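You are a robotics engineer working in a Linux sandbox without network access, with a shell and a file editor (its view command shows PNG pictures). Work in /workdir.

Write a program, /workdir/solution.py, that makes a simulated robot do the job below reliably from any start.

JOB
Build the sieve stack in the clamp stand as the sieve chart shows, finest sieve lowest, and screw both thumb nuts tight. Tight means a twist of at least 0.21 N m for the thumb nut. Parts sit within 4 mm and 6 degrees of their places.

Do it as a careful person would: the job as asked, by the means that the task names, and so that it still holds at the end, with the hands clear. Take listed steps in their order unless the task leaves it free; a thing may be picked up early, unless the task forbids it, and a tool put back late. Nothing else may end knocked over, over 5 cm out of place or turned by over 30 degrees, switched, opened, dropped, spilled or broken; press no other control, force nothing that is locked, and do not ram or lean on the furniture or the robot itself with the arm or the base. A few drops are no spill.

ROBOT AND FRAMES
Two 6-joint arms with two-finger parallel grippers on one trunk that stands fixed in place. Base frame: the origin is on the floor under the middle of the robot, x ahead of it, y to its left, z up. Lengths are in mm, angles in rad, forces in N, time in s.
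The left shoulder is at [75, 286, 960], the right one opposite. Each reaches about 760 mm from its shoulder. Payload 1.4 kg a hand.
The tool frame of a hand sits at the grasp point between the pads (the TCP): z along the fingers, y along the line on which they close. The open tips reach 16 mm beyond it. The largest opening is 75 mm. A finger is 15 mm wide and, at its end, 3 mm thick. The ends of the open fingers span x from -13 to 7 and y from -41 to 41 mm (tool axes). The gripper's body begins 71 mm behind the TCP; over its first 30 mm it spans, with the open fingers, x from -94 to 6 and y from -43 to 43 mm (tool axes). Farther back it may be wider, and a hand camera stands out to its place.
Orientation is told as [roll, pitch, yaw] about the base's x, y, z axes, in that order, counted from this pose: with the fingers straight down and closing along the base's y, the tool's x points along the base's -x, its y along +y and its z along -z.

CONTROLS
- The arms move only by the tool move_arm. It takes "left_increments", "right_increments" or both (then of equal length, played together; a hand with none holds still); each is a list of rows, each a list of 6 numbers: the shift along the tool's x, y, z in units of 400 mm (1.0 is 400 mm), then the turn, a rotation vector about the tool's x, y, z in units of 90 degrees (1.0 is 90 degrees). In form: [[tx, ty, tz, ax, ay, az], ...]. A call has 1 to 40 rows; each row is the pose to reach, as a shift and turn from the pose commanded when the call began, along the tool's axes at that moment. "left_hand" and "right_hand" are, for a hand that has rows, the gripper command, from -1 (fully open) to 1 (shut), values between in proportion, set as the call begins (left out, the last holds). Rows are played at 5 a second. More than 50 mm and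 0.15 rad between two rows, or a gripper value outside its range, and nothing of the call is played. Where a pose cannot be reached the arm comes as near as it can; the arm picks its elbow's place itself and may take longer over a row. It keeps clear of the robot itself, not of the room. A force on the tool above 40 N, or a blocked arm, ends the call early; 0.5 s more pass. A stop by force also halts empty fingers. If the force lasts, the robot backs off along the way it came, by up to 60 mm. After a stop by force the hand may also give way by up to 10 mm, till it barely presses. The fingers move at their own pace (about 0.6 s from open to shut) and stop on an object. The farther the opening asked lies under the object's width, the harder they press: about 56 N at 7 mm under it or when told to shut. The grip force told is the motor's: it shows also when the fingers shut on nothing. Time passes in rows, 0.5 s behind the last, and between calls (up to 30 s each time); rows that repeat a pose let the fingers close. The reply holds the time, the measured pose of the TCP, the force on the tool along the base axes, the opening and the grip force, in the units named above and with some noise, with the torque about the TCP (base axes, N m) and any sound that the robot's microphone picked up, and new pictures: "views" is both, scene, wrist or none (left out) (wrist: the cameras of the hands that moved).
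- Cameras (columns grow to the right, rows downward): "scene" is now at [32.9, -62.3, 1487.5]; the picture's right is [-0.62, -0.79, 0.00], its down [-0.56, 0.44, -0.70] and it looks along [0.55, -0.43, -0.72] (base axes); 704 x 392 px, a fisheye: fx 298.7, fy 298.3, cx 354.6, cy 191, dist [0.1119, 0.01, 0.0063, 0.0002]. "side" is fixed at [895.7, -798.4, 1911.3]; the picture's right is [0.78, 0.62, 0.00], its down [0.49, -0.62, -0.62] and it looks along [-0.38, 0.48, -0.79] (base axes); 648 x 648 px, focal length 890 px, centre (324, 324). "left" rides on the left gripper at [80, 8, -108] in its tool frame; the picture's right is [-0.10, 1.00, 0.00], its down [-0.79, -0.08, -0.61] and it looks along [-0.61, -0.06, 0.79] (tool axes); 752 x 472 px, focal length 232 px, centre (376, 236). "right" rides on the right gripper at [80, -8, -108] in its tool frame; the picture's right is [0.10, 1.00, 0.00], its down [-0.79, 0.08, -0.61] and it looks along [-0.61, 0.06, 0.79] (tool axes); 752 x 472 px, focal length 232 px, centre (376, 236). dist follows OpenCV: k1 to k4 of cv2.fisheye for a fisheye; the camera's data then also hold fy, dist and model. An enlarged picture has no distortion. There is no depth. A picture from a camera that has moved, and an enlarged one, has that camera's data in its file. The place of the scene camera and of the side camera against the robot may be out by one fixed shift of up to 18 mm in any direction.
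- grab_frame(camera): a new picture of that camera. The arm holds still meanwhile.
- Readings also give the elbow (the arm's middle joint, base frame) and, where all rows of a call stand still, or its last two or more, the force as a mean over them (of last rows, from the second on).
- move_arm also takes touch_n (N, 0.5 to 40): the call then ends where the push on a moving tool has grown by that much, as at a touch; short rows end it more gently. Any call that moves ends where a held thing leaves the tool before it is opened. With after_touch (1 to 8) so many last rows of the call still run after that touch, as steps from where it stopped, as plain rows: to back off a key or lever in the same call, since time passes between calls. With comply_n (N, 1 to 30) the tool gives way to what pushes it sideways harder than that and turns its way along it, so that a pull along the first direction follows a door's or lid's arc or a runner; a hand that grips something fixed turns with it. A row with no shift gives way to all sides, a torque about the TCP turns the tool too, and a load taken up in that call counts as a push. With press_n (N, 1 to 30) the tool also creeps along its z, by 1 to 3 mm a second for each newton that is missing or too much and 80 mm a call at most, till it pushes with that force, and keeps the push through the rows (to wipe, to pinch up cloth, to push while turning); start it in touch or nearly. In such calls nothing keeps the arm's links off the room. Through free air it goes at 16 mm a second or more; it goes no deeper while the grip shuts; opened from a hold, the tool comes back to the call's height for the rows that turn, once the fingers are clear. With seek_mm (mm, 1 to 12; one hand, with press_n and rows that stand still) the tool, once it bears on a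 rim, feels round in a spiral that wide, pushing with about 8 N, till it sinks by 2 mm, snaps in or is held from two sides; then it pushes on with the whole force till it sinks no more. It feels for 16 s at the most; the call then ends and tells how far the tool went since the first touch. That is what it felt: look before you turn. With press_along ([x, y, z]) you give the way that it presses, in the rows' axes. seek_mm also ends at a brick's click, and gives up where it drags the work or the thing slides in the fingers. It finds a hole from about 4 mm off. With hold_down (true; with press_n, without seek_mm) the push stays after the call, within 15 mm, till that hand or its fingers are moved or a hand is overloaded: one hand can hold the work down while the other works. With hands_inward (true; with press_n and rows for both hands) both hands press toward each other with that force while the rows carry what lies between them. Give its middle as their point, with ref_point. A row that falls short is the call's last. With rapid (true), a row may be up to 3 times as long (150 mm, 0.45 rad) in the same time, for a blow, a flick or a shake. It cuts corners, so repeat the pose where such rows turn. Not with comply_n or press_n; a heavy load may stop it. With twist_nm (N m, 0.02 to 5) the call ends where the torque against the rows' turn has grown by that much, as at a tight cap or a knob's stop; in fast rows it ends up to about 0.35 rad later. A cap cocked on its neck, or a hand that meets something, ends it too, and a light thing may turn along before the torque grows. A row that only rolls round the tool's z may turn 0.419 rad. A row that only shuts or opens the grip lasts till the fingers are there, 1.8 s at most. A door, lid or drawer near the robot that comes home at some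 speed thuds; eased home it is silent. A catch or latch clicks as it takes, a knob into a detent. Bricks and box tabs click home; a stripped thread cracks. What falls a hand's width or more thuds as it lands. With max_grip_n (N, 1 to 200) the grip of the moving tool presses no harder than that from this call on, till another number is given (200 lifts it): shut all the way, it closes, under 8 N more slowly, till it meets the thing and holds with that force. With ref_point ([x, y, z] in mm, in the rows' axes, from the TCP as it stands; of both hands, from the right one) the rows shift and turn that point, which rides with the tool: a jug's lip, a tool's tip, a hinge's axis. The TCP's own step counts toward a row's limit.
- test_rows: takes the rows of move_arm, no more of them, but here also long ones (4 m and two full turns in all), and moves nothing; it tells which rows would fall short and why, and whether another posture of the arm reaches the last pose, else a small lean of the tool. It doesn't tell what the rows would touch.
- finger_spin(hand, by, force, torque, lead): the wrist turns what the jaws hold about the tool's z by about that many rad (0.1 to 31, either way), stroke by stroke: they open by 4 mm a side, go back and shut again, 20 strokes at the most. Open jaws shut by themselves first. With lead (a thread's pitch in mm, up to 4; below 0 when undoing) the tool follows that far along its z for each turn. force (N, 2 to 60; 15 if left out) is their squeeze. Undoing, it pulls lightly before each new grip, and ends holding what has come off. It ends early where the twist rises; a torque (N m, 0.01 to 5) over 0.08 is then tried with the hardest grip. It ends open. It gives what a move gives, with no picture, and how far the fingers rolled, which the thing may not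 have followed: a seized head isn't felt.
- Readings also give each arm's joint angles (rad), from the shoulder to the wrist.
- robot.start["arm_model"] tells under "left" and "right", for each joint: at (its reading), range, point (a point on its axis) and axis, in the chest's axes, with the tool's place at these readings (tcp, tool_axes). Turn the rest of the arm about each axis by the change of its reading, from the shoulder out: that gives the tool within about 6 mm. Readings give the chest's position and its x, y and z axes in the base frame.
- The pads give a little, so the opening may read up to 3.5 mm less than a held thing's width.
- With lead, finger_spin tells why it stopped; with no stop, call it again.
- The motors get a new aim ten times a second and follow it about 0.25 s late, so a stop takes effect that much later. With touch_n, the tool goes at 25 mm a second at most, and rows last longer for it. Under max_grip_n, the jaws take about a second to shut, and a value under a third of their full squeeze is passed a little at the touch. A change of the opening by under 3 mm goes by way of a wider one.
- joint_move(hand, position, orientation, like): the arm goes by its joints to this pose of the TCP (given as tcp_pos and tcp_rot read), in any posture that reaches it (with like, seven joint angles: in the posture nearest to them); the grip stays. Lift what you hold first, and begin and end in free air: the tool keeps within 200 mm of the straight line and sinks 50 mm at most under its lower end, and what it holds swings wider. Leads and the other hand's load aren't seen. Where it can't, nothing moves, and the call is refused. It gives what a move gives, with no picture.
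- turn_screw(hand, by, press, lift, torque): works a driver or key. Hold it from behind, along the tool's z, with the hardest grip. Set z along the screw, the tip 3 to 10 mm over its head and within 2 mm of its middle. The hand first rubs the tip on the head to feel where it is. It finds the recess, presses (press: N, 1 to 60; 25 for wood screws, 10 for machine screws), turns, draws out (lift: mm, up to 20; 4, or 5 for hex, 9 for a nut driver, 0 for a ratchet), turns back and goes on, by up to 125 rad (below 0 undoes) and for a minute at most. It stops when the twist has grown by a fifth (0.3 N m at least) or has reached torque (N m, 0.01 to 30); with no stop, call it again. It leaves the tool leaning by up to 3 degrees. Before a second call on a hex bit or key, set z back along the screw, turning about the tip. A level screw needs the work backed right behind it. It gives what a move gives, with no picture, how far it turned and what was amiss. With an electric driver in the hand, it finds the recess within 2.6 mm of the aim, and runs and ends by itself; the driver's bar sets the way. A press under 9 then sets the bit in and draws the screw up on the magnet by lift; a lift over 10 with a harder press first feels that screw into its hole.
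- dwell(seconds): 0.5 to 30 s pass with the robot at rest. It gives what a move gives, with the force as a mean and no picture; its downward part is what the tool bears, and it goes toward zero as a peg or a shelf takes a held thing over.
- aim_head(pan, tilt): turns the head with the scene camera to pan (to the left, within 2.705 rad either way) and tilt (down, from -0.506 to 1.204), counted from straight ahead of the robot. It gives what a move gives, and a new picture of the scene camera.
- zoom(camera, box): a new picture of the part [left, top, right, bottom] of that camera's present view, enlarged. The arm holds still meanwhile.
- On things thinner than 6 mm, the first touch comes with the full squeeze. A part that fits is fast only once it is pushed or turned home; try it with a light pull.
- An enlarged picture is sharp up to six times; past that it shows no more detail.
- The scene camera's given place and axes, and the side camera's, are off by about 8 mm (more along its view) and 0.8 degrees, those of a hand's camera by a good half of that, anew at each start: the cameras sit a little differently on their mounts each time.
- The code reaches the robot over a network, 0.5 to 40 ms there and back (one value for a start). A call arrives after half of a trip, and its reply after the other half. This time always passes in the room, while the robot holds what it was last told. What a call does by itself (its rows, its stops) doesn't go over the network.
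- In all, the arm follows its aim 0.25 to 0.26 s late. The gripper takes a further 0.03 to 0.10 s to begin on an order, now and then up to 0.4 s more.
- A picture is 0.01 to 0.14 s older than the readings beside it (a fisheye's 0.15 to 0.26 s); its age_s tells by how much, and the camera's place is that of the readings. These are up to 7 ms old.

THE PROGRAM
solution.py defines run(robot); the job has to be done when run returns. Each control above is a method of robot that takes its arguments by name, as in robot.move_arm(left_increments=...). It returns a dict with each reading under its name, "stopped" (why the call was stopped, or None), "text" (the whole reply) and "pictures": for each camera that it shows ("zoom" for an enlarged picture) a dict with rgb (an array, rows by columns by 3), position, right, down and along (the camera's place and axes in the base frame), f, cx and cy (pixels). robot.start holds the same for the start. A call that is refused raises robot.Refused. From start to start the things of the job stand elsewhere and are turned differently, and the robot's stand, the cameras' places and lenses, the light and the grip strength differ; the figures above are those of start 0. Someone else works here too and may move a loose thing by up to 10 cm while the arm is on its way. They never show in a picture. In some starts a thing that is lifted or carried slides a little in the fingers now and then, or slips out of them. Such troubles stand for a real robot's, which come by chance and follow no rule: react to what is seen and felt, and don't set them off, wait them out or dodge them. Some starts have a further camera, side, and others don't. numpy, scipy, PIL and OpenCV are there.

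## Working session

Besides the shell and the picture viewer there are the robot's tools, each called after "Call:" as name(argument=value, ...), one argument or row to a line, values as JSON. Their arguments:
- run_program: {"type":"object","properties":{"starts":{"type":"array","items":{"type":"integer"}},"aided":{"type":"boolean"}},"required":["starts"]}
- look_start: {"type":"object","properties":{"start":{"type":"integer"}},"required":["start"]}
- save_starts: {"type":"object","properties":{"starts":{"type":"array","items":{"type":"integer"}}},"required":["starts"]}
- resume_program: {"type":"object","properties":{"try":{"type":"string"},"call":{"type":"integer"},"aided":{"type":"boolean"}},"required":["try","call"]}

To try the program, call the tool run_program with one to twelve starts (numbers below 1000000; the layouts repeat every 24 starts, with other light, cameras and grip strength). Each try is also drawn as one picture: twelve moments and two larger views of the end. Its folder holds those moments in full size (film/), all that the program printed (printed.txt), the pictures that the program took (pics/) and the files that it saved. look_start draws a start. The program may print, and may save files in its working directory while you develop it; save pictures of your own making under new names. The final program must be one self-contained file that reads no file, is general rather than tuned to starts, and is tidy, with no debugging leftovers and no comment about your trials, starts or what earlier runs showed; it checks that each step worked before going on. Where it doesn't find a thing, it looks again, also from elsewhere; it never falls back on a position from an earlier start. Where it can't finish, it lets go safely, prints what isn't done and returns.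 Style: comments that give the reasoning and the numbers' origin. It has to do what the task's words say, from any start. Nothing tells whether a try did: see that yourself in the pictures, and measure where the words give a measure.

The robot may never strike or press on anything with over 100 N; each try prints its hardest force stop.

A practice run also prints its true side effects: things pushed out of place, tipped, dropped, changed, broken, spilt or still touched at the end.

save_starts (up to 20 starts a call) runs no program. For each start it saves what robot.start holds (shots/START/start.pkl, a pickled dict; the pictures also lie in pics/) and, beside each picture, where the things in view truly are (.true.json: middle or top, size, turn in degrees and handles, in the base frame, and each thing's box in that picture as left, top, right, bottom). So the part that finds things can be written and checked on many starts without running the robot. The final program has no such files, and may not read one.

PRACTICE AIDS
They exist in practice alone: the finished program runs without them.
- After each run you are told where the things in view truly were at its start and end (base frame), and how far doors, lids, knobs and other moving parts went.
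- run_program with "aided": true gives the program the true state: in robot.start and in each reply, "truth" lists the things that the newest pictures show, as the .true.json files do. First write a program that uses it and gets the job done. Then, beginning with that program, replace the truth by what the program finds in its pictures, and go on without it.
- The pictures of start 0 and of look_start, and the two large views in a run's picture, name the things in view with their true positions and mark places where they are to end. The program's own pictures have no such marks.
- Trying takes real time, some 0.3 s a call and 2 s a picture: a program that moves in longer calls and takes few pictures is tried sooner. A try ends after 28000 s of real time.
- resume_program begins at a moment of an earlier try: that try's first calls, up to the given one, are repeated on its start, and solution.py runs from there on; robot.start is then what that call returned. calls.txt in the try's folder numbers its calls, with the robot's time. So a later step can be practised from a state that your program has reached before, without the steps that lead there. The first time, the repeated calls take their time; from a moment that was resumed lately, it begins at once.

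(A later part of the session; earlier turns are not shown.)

```bash
cd /workdir && cat src/e_arm.py src/f_plan.py
```

```text
# ---------------------------------------------------------------------------
# The arms: reach, clearance, moves and the hand's camera.
# ---------------------------------------------------------------------------

# Link lengths from robot.start["arm_model"]: the first joint's place, then the
# offset to the shoulder, upper arm, cranked forearm, wrist, hand, and the TCP
# beside the hand's axis.
ARM_BASE = np.array([60.0, 300.0, 960.0])
SHOULDER, UPPER_ARM, FOREARM, CRANK = 20.0, 264.0, np.hypot(245, 60), np.arctan2(60, 245)
WRIST, HAND, TCP_ASIDE = 73.95, 166.4, 44.0
JOINT_LIMITS = np.array([(-1.53, 2.06), (0.0, 3.05), (-1.536, 1.536), (-1.536, 1.536), (-2.06, 2.06)])
WIDEST = 75.0


def posture(base, pose):
    """The six joint angles for a pose, and how many mm more the arm could stretch."""
    position, axes = pose
    wrist = position - HAND * axes[:, 2] - TCP_ASIDE * axes[:, 0] - base
    out = unit(flat(wrist))
    across = np.cross(Z, out)
    link = unit(axes[:, 2] - (axes[:, 2] @ across) * across)
    x, z = (wrist - WRIST * link) @ out - SHOULDER, (wrist - WRIST * link)[2]
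    bend = np.arccos(np.clip((x * x + z * z - UPPER_ARM ** 2 - FOREARM ** 2) / (2 * UPPER_ARM * FOREARM), -1, 1))
    lift = np.arctan2(x, z) - np.arctan2(FOREARM * np.sin(bend), UPPER_ARM + FOREARM * np.cos(bend))
    unrolled = np.cross(across, link)
    joints = [bearing(out), lift, bend + CRANK, wrap(np.arctan2(link @ out, link[2]) - lift - bend - CRANK),
              np.arcsin(np.clip(axes[:, 2] @ across, -1, 1)),
              np.arctan2(np.cross(unrolled, axes[:, 0]) @ axes[:, 2], unrolled @ axes[:, 0])]
    return np.array(joints), UPPER_ARM + FOREARM - np.hypot(x, z)


def reach_margin(base, pose):
    """How far, in mm, a pose lies inside the arm's range; a joint's 0.01 rad counts as 1 mm."""
    joints, stretch = posture(base, pose)
    return min(stretch, 100 * np.minimum(joints[1:] - JOINT_LIMITS[:, 0], JOINT_LIMITS[:, 1] - joints[1:]).min())


@functools.cache
def hand_balls(side, gap):
    """Balls (x, y, z, radius) in the tool frame that cover the hand; the camera comes first."""
    balls = [(92, 9 * side, -122, 15)] + [(x, side * x / 10, -126, 8) for x in range(0, 80, 12)]
    balls += [(x, y, -86, 15) for x in (-79, -55, -33, -9) for y in (-28, 0, 28)]
    balls += [(-TCP_ASIDE, 0, z, 36) for z in (-125, -155, -185, -215)]
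    backs, depths, thicknesses = np.array(FINGER[4:0:-1]).T
    for z in range(-65, 17, 9):
        back, thick = np.interp(z, depths, backs), np.interp(z, depths, thicknesses)
        balls += [(x, s * (gap / 2 + y), z, 0.5) for x in np.linspace(back, 7, int(2.7 - back / 10))
                  for y in (0, thick) for s in (-1, 1)]
    return np.array(balls)


def posts_of(parts):
    """Upright cylinders (x, y, top, radius) that cover these parts."""
    return np.array([(*(p.pose[0] + p.pose[1] @ (x, y, top)), radius)
                     for p in parts for x, y, radius, top in p.shape.posts]).reshape(-1, 4)


def between(a, b, step=20.0, angle=0.1):
    """Evenly spaced poses after a, up to b."""
    rotation = turn_vector(b[1] @ a[1].T)
    n = int(max(norm(b[0] - a[0]) / step, norm(rotation) / angle)) + 1
    return [(a[0] + (b[0] - a[0]) * k / n, turn(rotation * k / n) @ a[1]) for k in range(1, n + 1)]


def moved(pose, shift):
    return pose[0] + shift, pose[1]


def heading(axes):
    """The yaw of a hand."""
    return bearing(np.cross(axes[:, 1], Z))


class Arm:
    """One arm with its hand and camera. Poses are in the frame in which the parts were
    found; the readings differ from it by offset and skew, which the camera keeps up to date."""

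    def __init__(self, robot, name):
        self.robot, self.name = robot, name
        self.side = 1 if name == "left" else -1
        self.base = ARM_BASE * (1, self.side, 1)
        self.offset, self.skew = np.zeros(3), LEVEL
        self.mount = np.zeros(3), LEVEL
        self.held = self.hold = None  # the part in the hand, and its pose in the tool frame
        self.read(robot.start)
        self.aim = self.reading
        self.opening = WIDEST
        self.camera = View.of(robot.start["pictures"][name], inverse(self.reading))

    def read(self, reply):
        self.reading = (np.array(reply[self.name + "_tcp_pos"], float),
                        Rotation.from_euler("xyz", reply[self.name + "_tcp_rot"]).as_matrix() @ FINGERS_DOWN)
        self.gap = reply[self.name + "_finger_gap"]
        self.torque = reply[self.name + "_wrist_torque"][2]

    @property
    def pose(self):
        return self.reading[0] - self.offset, self.reading[1] @ self.skew

    def as_read(self, pose):
        return pose[0] + self.offset, pose[1] @ self.skew.T

    def reach(self, poses):
        return min(reach_margin(self.base, self.as_read(pose)) for pose in poses)

    def clearances(self, poses, gap, posts, bench, load=None):
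        """For each pose, how far the hand and its load (shape, hold) stay from the
        posts, and the camera, which hangs under a tilted hand, from the bench."""
        balls = hand_balls(self.side, round(gap))
        if load:
            rim = [(*compose(load[1], (x * X + y * Y + radius * ahead(a), LEVEL))[0], 2)
                   for x, y, radius, _ in load[0].posts for a in np.arange(0, 2 * np.pi, 8 / radius)]
            balls = np.r_[balls, rim]
        found = []
        for position, axes in poses:
            at = position + balls[:, :3] @ axes.T
            aside = norm(at[:, None, :2] - posts[:, :2]) - posts[:, 3]
            over = at[:, None, 2] - posts[:, 2]
            apart = np.where((aside > 0) & (over > 0), np.hypot(aside, over), np.maximum(aside, over))
            found.append((apart - balls[:, 3:]).min(initial=at[0, 2] - balls[0, 3] - bench))
        return np.array(found)

    def play(self, aims, opening=None, **options):
        """Command these poses, one a row. Returns why the arm stopped, if it did."""
        if opening is not None:
            self.opening = opening
            options[self.name + "_hand"] = 1 - 2 * opening / WIDEST
        for first in range(0, len(aims), 40):
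            steps = [compose(inverse(self.aim), aim) for aim in aims[first:first + 40]]
            options[self.name + "_increments"] = [np.r_[shift / 400, turn_vector(axes) / (90 * DEG)].tolist()
                                                  for shift, axes in steps]
            reply = self.robot.move_arm(**options)
            self.read(reply)
            short = any("out of reach" in key for key in reply)
            # After a stop the robot takes the pose that it got to as its command.
            self.aim = self.reading if reply["stopped"] or short else aims[first + len(steps) - 1]
            if reply["stopped"]:
                return reply["stopped"]
        return None

    def move(self, *poses, opening=None, step=25.0):
        """Go through these poses in straight lines, and check that the hand got there."""
        aims = [self.aim]
        for pose in poses:
            aims += between(aims[-1], self.as_read(pose), step, 0.11)
        stopped = self.play(aims[1:] + aims[-1:], opening)
        if stopped or norm(self.pose[0] - poses[-1][0]) > 25:
            raise Trouble(f"the {self.name} arm stopped short ({stopped or 'out of reach'})")

    def set_opening(self, opening, force=200):
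        self.play([self.aim] * 3, opening, max_grip_n=force)

    def nudge(self, goal):
        """Add what the hand still lacks to its command. The joints stick and then
        jump within 3 or 4 mm, so only 70 % of the last 5 mm is asked for."""
        position, axes = self.as_read(goal)
        lack, rotation = position - self.reading[0], turn_vector(axes @ self.reading[1].T)
        aim = (self.aim[0] + lack - 0.3 * min(norm(lack), 5) * unit(lack),
               turn(rotation - 0.75 * min(norm(rotation), DEG) * unit(rotation)) @ self.aim[1])
        stopped = self.play(between(self.aim, aim, 12.0, 0.08) + [aim])
        if stopped:
            raise Trouble(f"the {self.name} arm stopped short ({stopped})")

    def settle(self, goal, aside=1.0, up=2.0, tries=5):
        """Bring the hand within these distances of goal."""
        for _ in range(tries):
            lack = goal[0] - self.pose[0]
            if norm(lack[:2]) < aside and abs(lack[2]) < up and norm(turn_vector(goal[1] @ self.pose[1].T)) < 1.2 * DEG:
                break
            self.nudge(goal)

    def lower(self, goal, step):
        """Sink to goal in steps, keeping over it. Ends early where the command has gone
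        12 mm down with the hand left behind: more than friction explains, and under 15 N."""
        behind = 0.0
        for _ in range(40):
            above = (self.pose[0] - goal[0])[2]
            if above < 0.6 or behind > 12:
                break
            lead = (self.reading[0] - self.aim[0])[2]
            self.nudge(moved(goal, (above - np.clip(above, 2.5, step)) * Z))
            behind = max(0.0, behind + (self.reading[0] - self.aim[0])[2] - lead)

    def route(self, goal, posts, bench):
        """Poses that lead to goal: straight if that is free, else drawn back or lifted on the way."""
        start = self.pose
        load = self.held and (self.held.shape, self.hold)
        gap = max(self.gap, self.opening)

        def drawn(pose, back, up):
            return moved(pose, up * Z - back * unit(flat(pose[0] - self.base)))

        high = max(start[0][2], goal[0][2])
        middle = between(start, goal, norm(goal[0] - start[0]) * 0.6 + 1e-6, 9)[0]
        routes = [[goal], [moved(start, (high - start[0][2]) * Z), moved(goal, (high - goal[0][2]) * Z), goal]]
        for back, up in itertools.product((0, 50, 100, 150, 200, -50), (0, 40, 80)):
            routes += [[drawn(middle, back, up), goal], [drawn(start, back, up), goal], [drawn(goal, back, up), goal],
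                       [drawn(start, back, up), drawn(goal, back, up), goal]]
        wanted = min(25, self.clearances([start, goal], gap, posts, bench, load).min() - 2)
        best, most = None, min(6, wanted - 2)
        for route in routes:
            poses = [p for a, b in itertools.pairwise([start, *route]) for p in between(a, b)]
            if self.reach(poses) > min(3, self.reach([start, goal]) - 1):
                free = self.clearances(poses, gap, posts, bench, load).min()
                if free > most:
                    best, most = route, free
                if free > wanted:
                    break
        if best is None or self.reach([goal]) < 0:
            raise Trouble(f"the {self.name} arm has no free way")
        return best

    def outline(self, shape, pose):
        """Points on the edges that a shape would show to the camera."""
        return pose[0] + shape.edges(pose, self.camera_pose()[0])[0] @ pose[1].T

    def view(self, points, margin):
        """An enlarged picture that shows these points, as far as the camera can, with margin mm around them."""
        to_camera = compose(self.mount, inverse(self.pose))
        points = to_camera[0] + points @ to_camera[1].T
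        points = points[self.camera.shows(self.camera.pixels(points))]
        if not len(points):
            raise Trouble(f"the {self.name} hand's camera looks past its work")
        pixels = self.camera.pixels(points)
        size = np.array(self.camera.rgb.shape[1::-1])
        border = margin * self.camera.f / ((points - self.camera.eye) @ self.camera.axes[:, 2:])
        low, high = np.maximum((pixels - border).min(0), 0), np.minimum((pixels + border).max(0), size)
        half = size / 2 * np.clip(((high - low) / size).max(), 1 / 6, 0.98)
        middle = np.clip((low + high) / 2, half + 1, size - half - 1)
        box = np.r_[middle - half, middle + half].round().astype(int).tolist()
        picture = self.robot.zoom(camera=self.name, box=box)["pictures"]["zoom"]
        view = View.of(picture)
        # The picture's own camera pose is the freshest reading of the arm.
        self.reading = compose((view.eye, view.axes), inverse((self.camera.eye, self.camera.axes)))
        view.eye, view.axes = self.camera_pose()
        return view

    def camera_pose(self):
        return compose(compose(self.pose, inverse(self.mount)), (self.camera.eye, self.camera.axes))

    def calibrate_camera(self):
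        """The camera sits up to 15 mm from where it is told; the open fingertips show where."""
        self.mount = np.zeros(3), LEVEL
        tips = self.pose[0] + np.array([(7, 45, 16), (-18, -45, -12)]) @ self.pose[1].T
        fit = locate([self.view(tips, 20)], FINGERTIPS, self.pose, 20, 0.5 * DEG, 0.5 * DEG, grain=0.5)
        if fit.support > 0.75:
            self.mount = compose(inverse(self.pose), fit.pose)
        return fit.support > 0.75

    def in_the_way(self):
        """What rides with the hand and hides things from its camera."""
        load = [(self.held.shape, compose(self.pose, self.hold))] if self.held else []
        return [(gripper(self.gap), self.pose)] + load

    def correct(self, seen, true):
        """Take it that a thing seen at one pose truly has the other: the hand is off by as much."""
        position, axes = compose(compose(true, inverse(seen)), self.pose)
        self.offset, self.skew = self.reading[0] - position, self.reading[1].T @ axes


# ---------------------------------------------------------------------------
# Planning: which arm takes a part, and how the hand is turned at both ends.
# ---------------------------------------------------------------------------

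# For each shape: the opening that leaves it free, the one that holds it, the
# range that the opening reads when it is held, and the fingertips' height on it.
# A sieve is held from inside by spreading the fingers: around it they would not
# pass between the rods.
GRIPS = {SIEVE: (15, 42, (26, 40), 8.5), LID: (48, 0, (19, 26), 10.5), BAR: (48, 0, (20, 27), 2.5),
         SLEEVE: (44, 0, (15, 22), 3.5), NUT: (50, 0, (23, 30), 3.5)}

# The top of the stand is in reach of a tilted hand only, but beyond 52 degrees
# the camera under the hand would meet the bench.
BENCH_TILTS = np.arange(32, 53, 2) * DEG
LEVEL_TILTS = np.arange(72, 91, 2) * DEG
HOVER = 45.0  # this far over a part the fingertips clear it, wherever it truly is
LIFT_OUT = 33.0  # takes the fingertips 11 mm over the rim of the sieve that they were in


def grip_on(shape, tilt):
    """The hand's pose in the frame of a part that it holds, heading along the part's x.
    The fingertips' lowest corners lie on the part's axis, so the pads bear along its height."""
    axes = hand_axes(0, tilt)
    corner = axes @ (7, 0, 16)
    position = GRIPS[shape][3] * Z - corner
    if shape is SIEVE:
        position[0] = -1.0  # the fingers' edges then meet the rim evenly, ahead and behind
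    elif tilt > BENCH_TILTS[-1]:
        position[0] = -22.0  # keeps the bar's near end out of the gripper's body
    return position, axes


def standing(position, yaw):
    return position, turn(Z * yaw)


class Carry:
    """A way to move a part: ease is the room, in mm, that its tightest spot leaves."""

    def __init__(self, ease, arm, tilt, pick_yaw, place_yaw):
        self.ease, self.arm, self.tilt, self.pick_yaw, self.place_yaw = ease, arm, tilt, pick_yaw, place_yaw


class End:
    """One end of a carry: the part's position, the hand's possible headings (any, if
    None), the heights over it that the hand must reach, and the posts around it."""

    def __init__(self, position, yaws, heights, posts):
        self.position, self.yaws, self.heights, self.posts = position, yaws, heights, posts

    def best_yaw(self, arm, shape, tilt, bench):
        """(ease, yaw) of the best heading. More than 14 mm of room gains nothing,
        and then the heading straight out from the shoulder wins."""
        straight = bearing(self.position - arm.base)
        options = []
        for yaw in straight + np.arange(-70, 71, 7) * DEG if self.yaws is None else self.yaws:
            hand = compose(standing(self.position, yaw), grip_on(shape, tilt))
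            poses = [moved(hand, height * Z) for height in self.heights]
            ease = min(arm.reach(poses) - 4, 14)
            if ease > 0:
                ease = min(ease, 1.6 * arm.clearances(poses[:1], max(GRIPS[shape][:2]) - 6, self.posts, bench)[0])
            options.append((ease - 2 * abs(wrap(yaw - straight)), yaw))
        return max(options)


def plan_carry(arms, shape, pick, place, bench, tilts=BENCH_TILTS):
    """The easiest way from one end to the other. The part stays level, so the tilt is the same at both."""
    carries = []
    for arm, tilt in itertools.product(arms, tilts):
        eases, yaws = zip(*(end.best_yaw(arm, shape, tilt, bench) for end in (pick, place)))
        ease = min(eases) + 0.1 * max(eases) - 0.2 * abs(tilt - tilts[3]) / DEG
        carries.append(Carry(ease, arm, tilt, *yaws))
    return max(carries, key=lambda carry: carry.ease)
```

```bash
cd /workdir && cat src/g_job.py
```

```text
# ---------------------------------------------------------------------------
# The job.
# ---------------------------------------------------------------------------

# Each part's seat in the stand's frame, in the chart's order.
SEATS = ([(name, (PLATE_TOP + level * PITCH) * Z) for level, name in enumerate(BANDS)]
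         + [("lid", LID_SEAT * Z), ("bar", BAR_SEAT * Z)]
         + [(name, x * X + z * Z) for name, z in (("sleeve", SLEEVE_SEAT), ("nut", THREAD_START))
            for x in (-ROD_X, ROD_X)])

# How far over its seat a part is still engaged with what is under it.
ENGAGED = {SIEVE: SPIGOT, LID: SPIGOT, BAR: ROD_TOP - BAR_SEAT, SLEEVE: ROD_TOP - SLEEVE_SEAT,
           NUT: ROD_TOP - THREAD_START}


class Job:
    def __init__(self, robot):
        self.robot = robot
        self.arms = [Arm(robot, "left"), Arm(robot, "right")]
        self.working = None  # the arm that is not parked
        self.bench = None
        self.stand = None  # its shape grows with each part that is fitted
        self.loose = []
        self.spots = []  # where parts have stood: places that surely are bench
        self.at_stand = {}  # each arm's offset and skew when it last saw the stand
        self.to_fit = list(SEATS)

    # -- getting about --

    def posts(self, without=None):
        return posts_of([p for p in [self.stand, *self.loose] if p and p is not without])

    def travel(self, arm, goal, opening=None):
        if self.working not in (None, arm):
            self.park(self.working)
        self.working = arm
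        arm.move(*arm.route(goal, self.posts(), self.bench or 0), opening=opening)

    def park(self, arm):
        """Beside the shoulder, out of the head camera's view and of the other arm's way."""
        pose = np.array([170, 450 * arm.side, 1000]) - arm.offset, hand_axes(54 * DEG * arm.side, 0)
        self.travel(arm, pose, None if arm.held else WIDEST)
        self.working = None

    # -- looking --

    def survey(self):
        """Find the stand and all parts that are not yet fitted."""
        for arm in self.arms:
            self.park(arm)
        picture = self.robot.aim_head(pan=-0.12, tilt=0.95)["pictures"]["scene"]
        tiles = []
        for x, y in itertools.product((380, 600), (300, 40, -220, -480)):
            middle = np.clip(fisheye_pixel(picture, np.array([x, y, BENCH_HEIGHTS.mean()])), 66,
                             np.array(picture["rgb"].shape[1::-1]) - 66)
            box = np.r_[middle - 65, middle + 65].astype(int).tolist()
            tiles.append(View.of(self.robot.zoom(camera="scene", box=box)["pictures"]["zoom"]))
        self.bench = self.bench or bench_height(tiles)
        if not self.stand:
            self.stand, = find_parts(tiles, self.bench, ["stand"], [])
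        self.loose = find_parts(tiles, self.bench, [name for name, _ in self.to_fit], [self.stand])
        self.spots += [p.pose[0] for p in self.loose if p.shape is SIEVE]

    def hiding(self, arm, part):
        """What may hide a part from the hand's camera."""
        return arm.in_the_way() + [(p.shape, p.pose) for p in [self.stand, *self.loose]
                                   if p is not part and norm(flat(p.pose[0] - part.pose[0])) < 150]

    def sight_part(self, arm, part, reach):
        """Look at a loose part and bring the hand's pose and the part's into agreement."""
        view = arm.view(arm.outline(part.shape, part.pose), reach + 3)
        grain = max(0.45 * part.shape.step, reach / 30)
        angle = (1 + reach / 10) * DEG
        fit = locate([view], part.shape, part.pose, reach, angle, angle * (part.shape is BAR),
                     self.hiding(arm, part), grain * (1 + (part.shape is BAR)))
        if fit.support < ENOUGH_SUPPORT:
            raise Trouble(f"the {part.name} is not where it was seen before")
        # Height, tilt and up to 12 mm sideways are the arm's errors; more means that the part lies elsewhere.
        shift = flat(fit.pose[0] - part.pose[0])
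        part.pose = standing(part.pose[0] + unit(shift) * max(0, norm(shift) - 12), bearing(fit.pose[1][:, 0]))
        arm.correct(fit.pose, part.pose)

    def sight_stand(self, arm, reach, seat=None):
        """Look at the stand, all of it or the level of one seat, and at the hand's load.
        Corrects the hand's pose by the stand and returns the picture."""
        stand = self.stand
        points = arm.outline(stand.shape, stand.pose)
        if seat:
            points = points[np.abs(points[:, 2] - seat[0][2] + 10) < 55]
        if arm.held:
            points = np.r_[points, arm.outline(arm.held.shape, compose(arm.pose, arm.hold))]
        view = arm.view(points, reach)
        angle = min(1 + reach / 7, 6) * DEG
        fit = locate([view], stand.shape, stand.pose, reach, angle, angle, self.hiding(arm, stand), 0.5 + reach / 20)
        if fit.support < ENOUGH_SUPPORT:
            raise Trouble(f"the {arm.name} hand's camera does not find the stand")
        arm.correct(fit.pose, stand.pose)
        view.eye, view.axes = arm.camera_pose()
        self.at_stand[arm] = arm.offset, arm.skew
        return view

    def sight_load(self, arm, reach, views=None):
        """See how the part lies in the fingers."""
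        part, pose = arm.held, compose(arm.pose, arm.hold)
        low, high = GRIPS[part.shape][2]
        if not low < arm.gap < high:
            arm.held = None
            raise Trouble(f"the {part.name} is not in the fingers, which read {arm.gap:.0f} mm")
        views = views or [arm.view(arm.outline(part.shape, pose), reach + 3)]
        fit = locate(views, part.shape, pose, reach, reach * DEG, reach / 3 * DEG * (part.shape is BAR),
                     [(gripper(arm.gap), arm.pose), (self.stand.shape, self.stand.pose)], 0.45 * part.shape.step)
        if fit.support < ENOUGH_SUPPORT:
            raise Trouble(f"the {part.name} does not lie in the fingers as it was taken")
        arm.hold = compose(inverse(arm.pose), fit.pose)

    def meet_stand(self, arm):
        """A first look at the stand, from so far that no error of the arm matters."""
        facing = self.facing()
        self.travel(arm, (self.stand.pose[0] - 150 * ahead(facing) + 150 * Z, hand_axes(facing, 50 * DEG)))
        self.sight_stand(arm, 45)
        self.sight_stand(arm, 12)

    def facing(self):
        """The heading that goes in between the rods."""
        return wrap(bearing(self.stand.pose[1][:, 1]), np.pi)

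    # -- carrying --

    def pick(self, carry, part):
        arm, shape = carry.arm, part.shape
        free, holding, _, _ = GRIPS[shape]
        grip = grip_on(shape, carry.tilt)
        part.pose = standing(part.pose[0], carry.pick_yaw)
        # A level hand comes in along the bar, from beyond its end, and sees it from below.
        approach = -1.8 * ahead(carry.pick_yaw) if carry.tilt in LEVEL_TILTS else Z

        def before(distance):
            return moved(compose(part.pose, grip), distance * approach)

        self.travel(arm, before(HOVER + 10), free)
        if approach is not Z:
            self.sight_stand(arm, 25)
        self.sight_part(arm, part, 25 if approach is Z else 8)
        arm.settle(before(28), 1.5, 4)
        self.sight_part(arm, part, 7)
        arm.nudge(before(12))
        arm.settle(before(0), 1.2, 1.2)
        self.sight_part(arm, part, 5)
        arm.settle(before(0), 1.2, 1.2)
        arm.set_opening(holding)
        self.loose.remove(part)
        arm.held, arm.hold = part, compose(inverse(arm.pose), part.pose)
        arm.nudge(moved(before(0), (HOVER + 15) * Z))
        self.sight_load(arm, 6)

    def bring_over(self, arm, seat, engaged):
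        """Hold the part level and 4 mm clear over its seat. The joints' play moves
        it by a mm or so at each step, so the demand eases from look to look."""
        for tolerance in np.linspace(0.8, 1.8, 6) * (1 if arm.held.shape is NUT else 1.4):
            arm.settle(compose(moved(seat, (engaged + 4) * Z), inverse(arm.hold)), 0.8, 2)
            if norm(self.sight_fit(arm, seat, engaged)[:2]) < tolerance:
                return
        raise Trouble(f"the {arm.held.name} does not come to rest over its seat")

    def sight_fit(self, arm, seat, engaged):
        """How far the held part is from its seat: the bar at its worse hole, all else at its axis."""
        holes = np.outer((-ROD_X, ROD_X) if arm.held.shape is BAR else 0, X)
        views = [self.sight_stand(arm, 7, seat)]
        if engaged > SPIGOT:
            views.append(self.sight_rod(arm, views[0], seat[0] + seat[1] @ holes[-1] + engaged * Z))
        self.sight_load(arm, 3, views)
        position, axes = compose(arm.pose, arm.hold)
        return max(position - seat[0] + holes @ (axes - seat[1]).T, key=lambda miss: norm(miss[:2]))

    def sight_rod(self, arm, wide, tip):
        """The stack has some play against the rods, so they alone, and a close look
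        at this tip, have the last word. Returns that picture."""
        close = arm.view(tip + np.outer((-14, 18), Z), 6)
        stack = Shape(self.stand.shape.bodies[len(RODS.bodies):], 1.0)
        fit = locate([wide, close], RODS, self.stand.pose, 3, 0.6 * DEG, 2 * DEG,
                     arm.in_the_way() + [(stack, self.stand.pose)], 0.6)
        if fit.support > ENOUGH_SUPPORT:
            arm.correct(fit.pose, self.stand.pose)
            wide.eye, wide.axes = close.eye, close.axes = arm.camera_pose()
        return close

    def set_on_stand(self, carry, position, engaged):
        arm, part = carry.arm, carry.arm.held
        seat = standing(position, carry.place_yaw)

        def over(height, back=0):
            return compose(moved(seat, height * Z - back * ahead(self.facing())), inverse(arm.hold))

        # A level hand's camera looks upward, and sees enough of the stand to find it
        # only from below the seat. It then keeps it in sight in short stages.
        level = carry.tilt in LEVEL_TILTS
        arm.offset, arm.skew = self.at_stand[arm]
        self.travel(arm, over(-25, 80) if level else over(engaged + 22, 70))
        self.sight_load(arm, 6, [self.sight_stand(arm, 30 if level else 20)])
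        for height, back in ((-10, 70), (engaged - 15, 60), (engaged + 8, 35)) if level else ():
            arm.settle(over(height, back), 4, 4)
            self.sight_stand(arm, 10)
        arm.settle(over(engaged + 13, 35 if level else 65), 6, 4)
        arm.nudge(over(engaged + 12))
        self.sight_fit(arm, seat, engaged)
        self.bring_over(arm, seat, engaged)
        arm.lower(over(0), 6)
        miss = self.sight_fit(arm, seat, 0)
        if miss[2] > 2.5 or norm(miss) > 6:
            raise Trouble(f"the {part.name} stops {norm(miss):.0f} mm from its seat")
        self.release(arm)

    def release(self, arm):
        """Let go and draw back: up out of a sieve, and along the fingers from all else."""
        part = arm.held
        part.pose = compose(arm.pose, arm.hold)
        self.loose.append(part)
        arm.set_opening(GRIPS[part.shape][0])
        arm.held = None
        arm.settle(moved(arm.pose, (LIFT_OUT if part.shape is SIEVE else 6) * Z), 4, 4)
        arm.nudge(moved(arm.pose, -85 * ahead(heading(arm.pose[1]))))

    def check_seated(self, arm, part, at):
        """With the hand clear, see that the part sits on its seat, and count it to the stand."""
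        seat = standing(compose(self.stand.pose, (at, LEVEL))[0], bearing(part.pose[1][:, 0]))
        view = self.sight_stand(arm, 12)
        fit = locate([view], part.shape, seat, 5, 6 * DEG, 0, self.hiding(arm, part), 0.45 * part.shape.step)
        if fit.support < ENOUGH_SUPPORT or norm(fit.pose[0] - seat[0]) > 3.5 or lean(fit.pose[1]) > 5 * DEG:
            raise Trouble(f"the {part.name} does not sit on its seat")
        self.loose.remove(part)
        self.stand.shape = self.stand.shape.joined(part.shape, at + flat((fit.pose[0] - seat[0]) @ self.stand.pose[1]))

    def fit_part(self, name, at):
        shape, position = SHAPES[name], compose(self.stand.pose, (at, LEVEL))[0]
        candidates = [p for p in self.loose if p.name == name]
        if not candidates:
            raise Trouble(f"the {name} is not to be seen")
        if shape is BAR:
            part = candidates[0]
            carry = self.lay_on_knob(part, position)
        else:
            yaws = self.facing() + np.arange(-24, 25, 4) * DEG if shape is SIEVE else None
            seat = End(position, yaws, (ENGAGED[shape] + 13, 0, LIFT_OUT * (shape is SIEVE)), self.posts())
            carry, part = max(((plan_carry(self.arms, shape, self.end_at(p), seat, self.bench), p) for p in candidates),
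                              key=lambda option: option[0].ease)
        self.pick(carry, part)
        self.set_on_stand(carry, position, ENGAGED[shape])
        self.check_seated(carry.arm, part, at)

    def lay_on_knob(self, bar, position):
        """Only a nearly level hand can hold the bar along the rods' line over their tips, and
        such a hand cannot reach down to the bench. So the bar is first laid on the lid's knob,
        across the rods' line. Returns the carry from there onto the rods."""
        posts, facing = self.posts(bar), self.facing()
        heights = ENGAGED[BAR] + 15, 0
        rods = End(position, (facing - 90 * DEG, facing + 90 * DEG), heights, posts)
        options = []
        for yaw in facing + np.arange(-40, 41, 10) * DEG:
            options.append((plan_carry(self.arms, BAR, self.end_at(bar), End(position, [yaw], (15, 0), posts), self.bench),
                            plan_carry(self.arms, BAR, End(position, [yaw], heights, posts), rods, self.bench, LEVEL_TILTS)))
        lay, thread = max(options, key=lambda pair: min(carry.ease for carry in pair))
        self.pick(lay, bar)
        self.set_on_stand(lay, position, 0)
        return thread

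    def end_at(self, part):
        along = bearing(part.pose[1][:, 0])
        return End(part.pose[0], (along, along + np.pi) if part.shape is BAR else None, (0, HOVER), self.posts(part))

    def prepare(self):
        self.survey()
        for arm in self.arms:
            arm.calibrate_camera()
            self.meet_stand(arm)
```

```bash
cd /workdir && cat dev/b.sh dev/harness.py dev/m1.py dev/m3.py dev/m4.py dev/tplan.py dev/fs.py dev/refit.py dev/v.py dev/lay.py; ls runs
```

```text
#!/bin/bash
# dev/b.sh MAIN [RUN CALL]: builds a development solution.py
cd /workdir; { cat src/*.py dev/harness.py; if [ -n "$2" ]; then echo "RESUME = ('$2', $3)"; else echo "RESUME = None"; fi; cat dev/$1.py; } > solution.py; python3 -m py_compile solution.py
# ---- development harness (never part of the final program) ----
import pickle, io, traceback, time, os
from PIL import Image
np.set_printoptions(precision=1, suppress=True, linewidth=200, legacy='1.25')
G = globals()
_print = print; _log = open('log.txt', 'w')
def print(*a, **k):
    _print(*a, file=_log, flush=True)
    t = str(a[0])
    if not t.startswith(('  ', '==')) and ' PICK ' not in t: _print(*a)
SHN = {id(G[k]): k for k in ('SIEVE','LID','BAR','SLEEVE','NUT','STAND','FINGERTIPS','RODS')}
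class Spy:
    def __init__(s, robot, n=0):
        s.r = robot; s.n = n; s.start = robot.start; s.Refused = robot.Refused; s.truth = robot.start.get('truth'); s.t = 0; s.last = {}
    def __getattr__(s, name):
        def call(**k):
            s.n += 1; r = getattr(s.r, name)(**k)
            if r.get('truth') and r.get('pictures'): s.truth = r['truth']
            s.t = r.get('t', s.t)
            if 'left_tcp_pos' in r: s.last = r
            odd = [x for x in r if 'reach' in x or 'sound' in x or 'heard' in x]
            if r.get('stopped') or odd: print(f'  !! {s.n}', r.get('stopped'), [(x[:40], str(r[x])[:80]) for x in odd])
            return r
        return call
SPY = None
def _draw(view, shape, pose, others, im=None, col=(0,255,255)):
    im = np.ascontiguousarray(view.rgb.astype(np.uint8)).copy() if im is None else im
    P, T = shape.edges(pose, view.eye, others); px, _ = view.outline(pose, P, T)
    for u, v in px[view.shows(px)]: cv2.circle(im, (int(round(u)), int(round(v))), 1, col, -1)
    return im
class _P(pickle.Pickler):
    def persistent_id(s, o):
        if o is SPY: return 'SPY'
        if id(o) in SHN: return SHN[id(o)]
        if isinstance(o, type) and G.get(o.__name__) is o and o.__module__ == Job.__module__: return o.__name__
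    def reducer_override(s, o):
        if not isinstance(o, type) and type(o).__module__ == Job.__module__: return (object.__new__, (type(o),), {k: v for k, v in o.__dict__.items() if k != 'smooth'})
        return NotImplemented
class _U(pickle.Unpickler):
    def persistent_load(s, k): return G[k]
def dump(o, f):
    with open(f, 'wb') as h: _P(h).dump(o)
def load(f): return _U(open(f, 'rb')).load()
_locate = locate; _last = [None, None]; FITS = []
def locate(views, shape, guess, reach, tilt=2*DEG, yaw=0.0, others=(), grain=0.8):
    t0 = time.time(); fit = _locate(views, shape, guess, reach, tilt, yaw, others, grain); v = views[-1]
    nm = SHN.get(id(shape), 'ASM')
    at = np.zeros(3) if nm not in ('ASM', 'STAND', 'RODS') else Z * np.clip(v.eye[2] - 50 - guess[0][2], 0, 240)
    print(f'  {SPY.n} {nm} r{reach:g} s{fit.support:.2f} d', fit.pose[0] + fit.pose[1] @ at - guess[0] - guess[1] @ at, 'a', turn_vector(fit.pose[1] @ guess[1].T) / DEG, f'{time.time()-t0:.1f}s')
    im = _draw(v, shape, fit.pose, others, _last[1] if _last[0] == SPY.n else None, (255,0,255) if _last[0] == SPY.n else (0,255,255)); _last[:] = SPY.n, im
    Image.fromarray(im[::-1, ::-1]).save(f'f{SPY.n:04d}.jpg', quality=80)
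    FITS.append((SPY.n, [(w.eye, w.axes, w.f, w.centre, int(w.rgb.astype(np.int64).sum())) for w in views], shape, guess, reach, tilt, yaw, others, grain, fit))
    return fit
def tr(names, near):
    C = [t for t in SPY.truth or [] if any(n in t['name'] for n in names)]
    return min(C, key=lambda t: norm(np.array(t['centre']) - near)) if C else None
def wrap_method(cls, name, before=None, after=None):
    f = getattr(cls, name, None)
    if f is None: return
    def g(s, *a, **k):
        if before: before(s, *a, **k)
        r = f(s, *a, **k)
        if after: after(s, r, *a, **k)
        return r
    setattr(cls, name, g)
def _fit_after(job, miss, arm, seat, *a):
    p = compose(arm.pose, arm.hold); nm = arm.held.name.split()[-1]
    t = tr(['test sieve' if nm == 'sieve' else nm], p[0]); s = tr(['clamp stand'], p[0]); extra = ''
    if t and s:
        T = np.array(t['centre'], float) - t['size'][2] / 2 * Z - np.array([*s['centre'][:2], 775]); extra = f"true {T - (seat[0] - job.stand.pose[0])} tilt {t.get('tilt')} yaw {t['yaw']} stand {s['centre'][:2]} {s['yaw']} {s.get('tilt')}"
    print(f'  {SPY.n} miss', miss, f'lean {lean(p[1])/DEG:.1f} gap {arm.gap}', extra)
wrap_method(Job, 'sight_fit', after=_fit_after)
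wrap_method(Job, 'pick', before=lambda j, c, p: print(f'{SPY.n} t={SPY.t:.0f} PICK {p.name}', p.pose[0], f'{c.arm.name} tilt {c.tilt/DEG:.0f} yaw {c.pick_yaw/DEG:.0f}/{c.place_yaw/DEG:.0f} ease {c.ease:.0f}'),
            after=lambda j, r, c, p: print(f'  held gap {c.arm.gap} hold', c.arm.hold[0], 'offset', c.arm.offset, 'skew', turn_vector(c.arm.skew) / DEG))
wrap_method(Job, 'survey', after=lambda j, r, *a, **k: print(SPY.n, 'survey', len(j.loose), 'of', len(j.to_fit), 'bench', round(j.bench, 1), j.stand.pose[0]))
wrap_method(Arm, 'lower', after=lambda a, r, goal, *x, **k: print(f'  {SPY.n} lowered', a.pose[0] - goal[0], 'cmd', a.aim[0] - a.reading[0]))
MOVES = []
wrap_method(Arm, 'play', after=lambda a, r, aims, *x, **k: MOVES.append((SPY.n, a.name, a.aim, a.reading, a.gap, SPY.last[a.name + '_force'], SPY.last[a.name + '_wrist_torque'], len(aims))))
def checkpoint(job):
    dump(job, f'state{SPY.n:04d}.pkl'); print(f'== checkpoint {SPY.n}')
def run(robot):
    global SPY
    SPY = Spy(robot, RESUME[1] if RESUME else 0)
    try:
        main(load(f'/workdir/runs/{RESUME[0]}/state{RESUME[1]:04d}.pkl') if RESUME else None)
    except Exception: print(traceback.format_exc()[-900:])
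    dump(FITS, 'fits.pkl'); dump(MOVES, 'moves.pkl'); print('calls', SPY.n, 't', SPY.t)
def main(job):
    if job is None:
        job = Job(SPY); job.prepare()
    if RESUME and RESUME[0].startswith('017'):
        for b, d in zip(job.stand.shape.bodies[4:], (0.5, 0.7, 1, 1.4, 1.7, 2, 2, 2.2)): b.at = b.at + d * X @ job.stand.pose[1]
        job.stand.shape.bodies[:4] = STAND.bodies
    for arm in job.arms:
        if arm not in job.at_stand: job.meet_stand(arm)
    while job.to_fit:
        name, at = job.to_fit[0]
        try: job.fit_part(name, at)
        except Trouble as e:
            print('TROUBLE', e)
            if 'not where' not in str(e): raise
            job.working.nudge(moved(job.working.pose, 40 * Z)); job.survey(); job.fit_part(name, at)
        job.to_fit.pop(0); checkpoint(job)
def nut_grip(nut, yaw, tilt): return nut.pose[0] + 10 * Z - 3 * ahead(yaw), hand_axes(yaw, tilt)
def plan_swing(job, nut):
    posts = job.posts(nut); posts = posts[(norm(posts[:, :2] - nut.pose[0][:2]) > 5)]
    best = []
    for arm, tilt in itertools.product(job.arms, np.arange(66, 91, 6) * DEG):
        yaws = job.facing() + np.arange(100, -101, -5) * DEG
        poses = [nut_grip(nut, y, tilt) for y in yaws]
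        good = (arm.clearances(poses, 46, posts, job.bench) > 9) & np.array([arm.reach([p]) > 12 for p in poses])
        for ok, run in itertools.groupby(zip(good, yaws), lambda g: g[0]):
            run = [y for _, y in run]
            if ok: best.append((len(run) - 0.01 * tilt, arm.name, tilt, run[0], run[-1]))
    print([(b[1][0], round(b[2] / DEG), round(b[3] / DEG), round(b[4] / DEG)) for b in best])
    _, name, tilt, a, b = max(best)
    return job.arms[name == 'right'], tilt, a, b
def tru(nut):
    t = tr(['nut'], nut.pose[0]); s = tr(['clamp stand'], nut.pose[0])
    return f"nut {t and (t['centre'], t['yaw'], t.get('tilt'))} stand {s and (s['centre'][:2], s['yaw'], s.get('tilt'))}"
def sight_nut(job, arm, nut, reach):
    view = job.sight_stand(arm, reach, moved(nut.pose, -15 * Z))
    fit = locate([view], NUT, nut.pose, 2.5, 0.5 * DEG, 0, job.hiding(arm, nut), 0.4)
    d = fit.pose[0] - nut.pose[0]; nut.pose = moved(nut.pose, d * Z); arm.correct(moved(nut.pose, flat(d) / 2), nut.pose)
    return (nut.pose[0] - job.stand.pose[0])[2] - NUT_SEAT
def main(job):
    sh = job.stand.shape; B = sh.bodies[-2:]; job.stand.shape = Shape(sh.bodies[:-2], sh.step, sh.posts[:-2])
    nuts = [Part('nut', NUT, compose(job.stand.pose, (x * X + THREAD_START * Z, LEVEL))) for x in (-ROD_X, ROD_X)]; job.loose += nuts
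    plan_swing(job, nuts[1]); nut = nuts[0]
    arm, tilt, a, b = plan_swing(job, nut); b = max(b, a - 150 * DEG)
    yaws = np.linspace(a - 8 * DEG, b, 6)
    m = a - 45 * DEG
    job.travel(arm, moved(nut_grip(nut, m, tilt), -70 * ahead(m)), 46); job.sight_stand(arm, 25)
    arm.settle(moved(nut_grip(nut, m, tilt), -35 * ahead(m)), 2, 3); sight_nut(job, arm, nut, 8)
    arm.settle(nut_grip(nut, a - 25 * DEG, tilt), 2, 3); sight_nut(job, arm, nut, 10)
    arm.settle(nut_grip(nut, a, tilt), 1, 2); print(tr(['nut'], nut.pose[0]))
    aims = [arm.aim]; prev = nut_grip(nut, a, tilt)
    def lack(y): return nut_grip(nut, y, tilt)[0] - arm.pose[0]
    def through(A, angle, **k): return arm.play([p for u, v in itertools.pairwise([arm.aim, *A]) for p in between(u, v, 12, angle)] + A[-1:], **k)
    for y in yaws:
        g = nut_grip(nut, y, tilt); aim = aims[-1][0] + g[0] - prev[0], g[1] @ prev[1].T @ aims[-1][1]; prev = g
        through([aim], .08); h = sight_nut(job, arm, nut, 10); aims.append(moved(aim, lack(y)))
        print(SPY.n, 'dry', round(y / DEG), lack(y), round(h, 1))
    through(aims[::-1], .14)
    for k, y in enumerate(yaws, 1):
        through([aims[k]], .08); h = sight_nut(job, arm, nut, 10); aims[k] = moved(aims[k], .6 * lack(y))
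        print(SPY.n, 'dry2', round(y / DEG), lack(y), round(h, 1))
        if k == 1: first = arm.offset, arm.skew
    last = arm.offset, arm.skew
    job.x = dict(aims=aims, yaws=yaws, tilt=tilt, first=first, last=last, arm=arm, nut=nut)
    for n in range(16):
        through(aims[::-1], .14); through(aims[1:2], .08); arm.offset, arm.skew = first
        h = sight_nut(job, arm, nut, 10); first = arm.offset, arm.skew; e = lack(yaws[0])
        aims[:] = [moved(p, .6 * e) for p in aims]
        print(SPY.n, 'start', e, 'h', round(h, 1), tru(nut))
        if h < 1.0: break
        arm.play([aims[1]] * 5, 0, max_grip_n=8)
        st = through(aims[2:], .08, twist_nm=0.15); T = SPY.last[arm.name + '_wrist_torque']; gap = arm.gap
        arm.set_opening(46)
        if n % 3 == 0:
            arm.offset, arm.skew = last; h = sight_nut(job, arm, nut, 10); last = arm.offset, arm.skew; e = lack(yaws[-1])
            print(SPY.n, 'end  ', e, 'h', round(h, 1), T, gap, tru(nut))
    job.x.update(first=first, last=last); checkpoint(job)
def nut_grip(nut, yaw, tilt): return nut.pose[0] + 10 * Z - 3 * ahead(yaw), hand_axes(yaw, tilt)
def plan_swing(job, nut):
    posts = job.posts(nut); posts = posts[(norm(posts[:, :2] - nut.pose[0][:2]) > 5)]
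    best = []
    for arm, tilt in itertools.product(job.arms, np.arange(66, 91, 6) * DEG):
        yaws = job.facing() + np.arange(100, -101, -5) * DEG
        poses = [nut_grip(nut, y, tilt) for y in yaws]
        good = (arm.clearances(poses, 46, posts, job.bench) > 9) & np.array([arm.reach([p]) > 12 for p in poses])
        for ok, run in itertools.groupby(zip(good, yaws), lambda g: g[0]):
            run = [y for _, y in run]
            if ok: best.append((len(run) - 0.01 * tilt, arm.name, tilt, run[0], run[-1]))
    print([(b[1][0], round(b[2] / DEG), round(b[3] / DEG), round(b[4] / DEG)) for b in best])
    _, name, tilt, a, b = max(best)
    return job.arms[name == 'right'], tilt, a, b
def tru(nut):
    t = tr(['nut'], nut.pose[0]); s = tr(['clamp stand'], nut.pose[0])
    return f"nut {t and (t['centre'], t['yaw'], t.get('tilt'))} stand {s and (s['centre'][:2], s['yaw'], s.get('tilt'))}"
def sight_nut(job, arm, nut, reach):
    view = job.sight_stand(arm, reach, nut.pose)
    fit = locate([view], NUT, nut.pose, 2.5, 0.5 * DEG, 0, job.hiding(arm, nut), 0.4)
    d = fit.pose[0] - nut.pose[0]; nut.pose = moved(nut.pose, d * Z); arm.correct(moved(nut.pose, flat(d) / 2), nut.pose)
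    return (nut.pose[0] - job.stand.pose[0])[2] - NUT_SEAT
def main(job):
    x = job.x; aims, yaws, tilt, first, arm, nut = (x[k] for k in ('aims', 'yaws', 'tilt', 'first', 'arm', 'nut'))
    def lack(y): return nut_grip(nut, y, tilt)[0] - arm.pose[0]
    def path(A, angle): return [p for u, v in itertools.pairwise([arm.aim, *A]) for p in between(u, v, 12, angle)]
    def through(A, angle, **k): return arm.play(path(A, angle) + A[-1:], **k)
    def T(): return SPY.last[arm.name + '_wrist_torque'], SPY.last[arm.name + '_force'], arm.gap, SPY.last[arm.name + '_grasp_force']
    for force in (4, 4, 4, 4, 8, 14, 25):
        through(aims[::-1] if force < 9 else aims[:1], .14); through(aims[1:2], .08); arm.offset, arm.skew = first
        h = sight_nut(job, arm, nut, 14); first = arm.offset, arm.skew; e = lack(yaws[0])
        aims[:] = [moved(p, .6 * e) for p in aims]
        print(SPY.n, 'start', force, e, 'h', round(h, 2), tru(nut))
        arm.play([aims[1]] * 2); arm.play([aims[1]], 0, max_grip_n=force); print(' closed', SPY.t, T())
        if force == 4:
            st = through([moved(p, -k * Z) for k, p in enumerate(aims[2:], 1)], .08); print(' end', T())
        else:
            P = path(aims[2:4], .05)
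            for k in range(0, len(P) - 3, 3):
                arm.play(P[k:k + 3] + [P[k + 2]] * 2); t = T(); SPY.grab_frame(camera='right'); print(f' {heading(arm.reading[1]) / DEG:.1f}', t, tru(nut))
        arm.set_opening(46)
    SPY.grab_frame(camera='right'); print(tru(nut)); print(SPY.last['text'][-700:])
exec(open('/workdir/dev/v.py').read())
sys.path.insert(0,'/workdir/dev'); from lay import layout
class R: start=pickle.load(open('shots/0/start.pkl','rb'))
arms=[Arm(R,'left'),Arm(R,'right')]
names=list(BANDS)+['lid','bar','sleeve','sleeve','nut','nut']
def d(c): return f"{c.arm.name[0]}{c.tilt/DEG:.0f}/{c.pick_yaw/DEG:.0f}/{c.place_yaw/DEG:.0f}:{c.ease:.0f}"
for s in range(24):
    L=layout(s); st=[t for t in L if t['name']=='clamp stand']
    S=np.array([*st[0]['centre'][:2],775.]) if st else np.array({7:(565,60,775.),11:(515,-40,775.),16:(515,-90,775.)}[s])
    stand=Part('stand',STAND,standing(S,np.pi/2))
    T=[t for n in('pan','test sieve','sieve lid','clamp bar','sleeve','nut') for t in L if n in t['name']]
    parts=[Part(n,SHAPES[n],tpose(t)) for n,t in zip(names,T)]
    seats=[(PLATE_TOP+k*PITCH)*Z for k in range(8)]+[BAR_SEAT*Z]+[x*X+ROD_TOP*Z for x in(-58,58,-58,58)]
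    out=[];t0=time.time()
    for p,seat in zip(list(parts),seats):
        parts.remove(p); P=compose(stand.pose,(seat,LEVEL))[0]; posts=posts_of(parts+[stand])
        if p.shape is BAR:
            b=bearing(p.pose[1][:,0]); o=[]
            for y in np.arange(-60,61,10)*DEG:
                c1=plan_carry(arms,BAR,End(p.pose[0],[b,b+np.pi],(0,50),posts),End(P,[y],(15,0),posts),775)
                c2=plan_carry(arms,BAR,End(P,[y],(15,0,60),posts),End(P,[np.pi/2,-np.pi/2],(55,0),posts),775,np.arange(70,89,2)*DEG,80*DEG)
                o.append((min(c1.ease,c2.ease),d(c1)+'>'+d(c2)))
            out.append('|'+max(o)[1]+'|')
        else:
            out.append(d(plan_carry(arms,p.shape,End(p.pose[0],None,(0,50),posts),End(P,None,(15,0),posts),775)))
        if p.shape not in(NUT,SLEEVE): stand.shape=stand.shape.joined(p.shape,seat)
    print(s,S[:2],' '.join(out),round(time.time()-t0))
# dev/fs.py RUN ncols scale calls... -> /tmp/s.png (overlay pictures)
import sys,glob
from PIL import Image,ImageDraw
d=glob.glob(f'/workdir/runs/{sys.argv[1]}*')[0] if '_' not in sys.argv[1] else '/workdir/runs/'+sys.argv[1]; nc=int(sys.argv[2]); s=float(sys.argv[3]); N=[]
A=sorted(int(f[-8:-4]) for f in glob.glob(d+'/f[0-9]*.jpg'))
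for a in sys.argv[4:]:
    N+=[n for n in A if int(a.split('-')[0])<=n<=int(a.split('-')[-1])]
w,h=int(752*s),int(472*s); W=Image.new('RGB',(w*min(nc,len(N)),h*((len(N)+nc-1)//nc)))
for k,n in enumerate(N):
    im=Image.open(f'{d}/f{n:04d}.jpg').resize((w,h),Image.LANCZOS); ImageDraw.Draw(im).text((4,4),str(n),fill=(255,255,0)); W.paste(im,(w*(k%nc),h*(k//nc)))
W.save('/tmp/s.png')
# offline access to the fits of a run: fits(run) -> (call, views, shape, guess, reach, tilt, yaw, others, grain, fit)
exec(open('/workdir/dev/v.py').read())
G=globals(); SPY=None
class _U(pickle.Unpickler):
    def persistent_load(s,k): return G[k]
def rdir(run): return glob.glob(f'/workdir/runs/{run}*')[0] if '_' not in run else '/workdir/runs/'+run
def fits(run):
    d=rdir(run); P={}
    for f in sorted(glob.glob(d+'/pics/*zoom.png')):
        im=np.array(Image.open(f).convert('RGB')); P[int(im.astype(np.int64).sum())]=im
    for n,vs,*rest in _U(open(d+'/fits.pkl','rb')).load():
        yield (n,[View(P[v[4]],*v[:4]) for v in vs],*rest)
def sname(shape): return next((k for k in ('SIEVE','LID','BAR','SLEEVE','NUT','STAND','FINGERTIPS','RODS') if G[k] is shape),'ASM')
if __name__=='__main__' and len(sys.argv)>1:
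    T=0
    for n,views,shape,guess,reach,tilt,yaw,others,grain,old in fits(sys.argv[1]):
        t0=time.time(); f=locate(views,shape,guess,reach,tilt,yaw,others,grain); dt=time.time()-t0; T+=dt
        if norm(f.pose[0]-old.pose[0])>1.0 or abs(f.support-old.support)>.03 or dt>1.5: print(n,sname(shape),reach,f'{old.support:.2f}->{f.support:.2f}',f.pose[0]-old.pose[0],f'{dt:.1f}s')
    print('time',T)
import sys,glob,json,pickle,time,os
from PIL import Image
for _f in sorted(glob.glob('/workdir/src/*.py')): exec(compile(open(_f).read(),_f,'exec'))
np.set_printoptions(precision=2,suppress=True,linewidth=170)
def pf(r,n): return glob.glob(f'/workdir/runs/{r}*/pics/{n:03d}_*.png')[0] if '_' not in r else glob.glob(f'/workdir/runs/{r}/pics/{n:03d}_*.png')[0]
def lp(f):
    p=json.load(open(f[:-4]+'.json')); p['rgb']=np.array(Image.open(f).convert('RGB')); return p
def reading(r,h): return np.array(r[h+'_tcp_pos'],float),Rotation.from_euler('xyz',r[h+'_tcp_rot']).as_matrix()@FINGERS_DOWN
def handpics(run):
    d=glob.glob(f'/workdir/runs/{run}*')[0] if '_' not in run else '/workdir/runs/'+run
    L=pickle.load(open(d+'/log.pkl','rb')); F=[(f,json.load(open(f[:-4]+'.json'))) for f in sorted(glob.glob(d+'/pics/*.png'))]; last=None
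    for n,k,r,t in L:
        if 'left_tcp_pos' in r: last=r
        if n in('zoom','grab_frame') and k['camera'] in('left','right'):
            m=list(r['pictures'].values())[0]
            f=[f for f,j in F if np.allclose(j['position'],m['position'],atol=.06) and abs(j['f']-m['f'])<.1 and abs(j['cx']-m['cx'])<.1]
            if f and last: yield f[0],k['camera'],last,r.get('truth')
def draw(view,items,im=None,s=1):
    im=cv2.resize(view.rgb.astype(np.uint8),None,fx=s,fy=s,interpolation=cv2.INTER_CUBIC) if im is None else im
    for shape,pose,others,col in items:
        P,T=shape.edges(pose,view.eye,others); px,_=view.outline(pose,P,T)
        for u,v in (px[view.shows(px)]+.5)*s-.5: cv2.circle(im,(int(round(u)),int(round(v))),1,col,-1)
    return im
def tile(ims,out='/tmp/s.png',nc=3):
    w=max(i.shape[1] for i in ims);h=max(i.shape[0] for i in ims);nc=min(nc,len(ims));nr=(len(ims)+nc-1)//nc
    W=np.zeros((h*nr,w*nc,3),np.uint8)
    for k,i in enumerate(ims): W[h*(k//nc):h*(k//nc)+i.shape[0],w*(k%nc):w*(k%nc)+i.shape[1]]=i if i.ndim==3 else i[...,None]
    Image.fromarray(W).save(out)
def around(view,im,P,w,h,s=1,flip=True):
    u,v=((view.pixels(P)+.5)*s).astype(int); u=int(np.clip(u,w//2,im.shape[1]-w//2)); v=int(np.clip(v,h//2,im.shape[0]-h//2))
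    c=im[max(v-h//2,0):v+h//2,max(u-w//2,0):u+w//2]; return np.ascontiguousarray(c[::-1,::-1] if flip else c)
def tpose(t): return np.array([*t['centre'][:2],t['centre'][2]-t['size'][2]/2],float),turn(Z*t['yaw']*DEG)
import json,glob,numpy as np
def layout(s):
    out=[]
    for f in sorted(glob.glob(f'/workdir/shots/{s}/pics/*.true.json')):
        for t in json.load(open(f))['things']:
            if not any(t['name']==o['name'] and t['centre']==o['centre'] for o in out): out.append(t)
    return out
if __name__=='__main__':
    for s in range(24):
        L=layout(s)
        if s+24<40: L+= [t for t in layout(s+24) if not any(t['name']==o['name'] and np.hypot(*(np.array(t['centre'])-o['centre'])[:2])<15 for o in L)] if 0 else []
        g=lambda n:[(int(t['centre'][0]),int(t['centre'][1])) for t in L if n in t['name']]
        print(s,'ST',g('clamp stand'),'bar',g('bar'),[t['yaw'] for t in L if 'bar' in t['name']],'lid',g('lid'),'nut',g('nut'),'slv',g('sleeve'),'pan',g('pan'),'sv',g('test sieve'))
002_start1
004_start0
005_start0
006_start0
007_start0
008_start0
009_start0
010_start0
011_start0
012_start0
013_start0
014_start1
014_start12
014_start14
014_start17
014_start18
014_start22
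014_start3
014_start5
014_start7
014_start9
015_start0
016_start0
017_start0
018_start0
019_start0
020_start0
021_start4
022_start0
023_start0
024_start0
```

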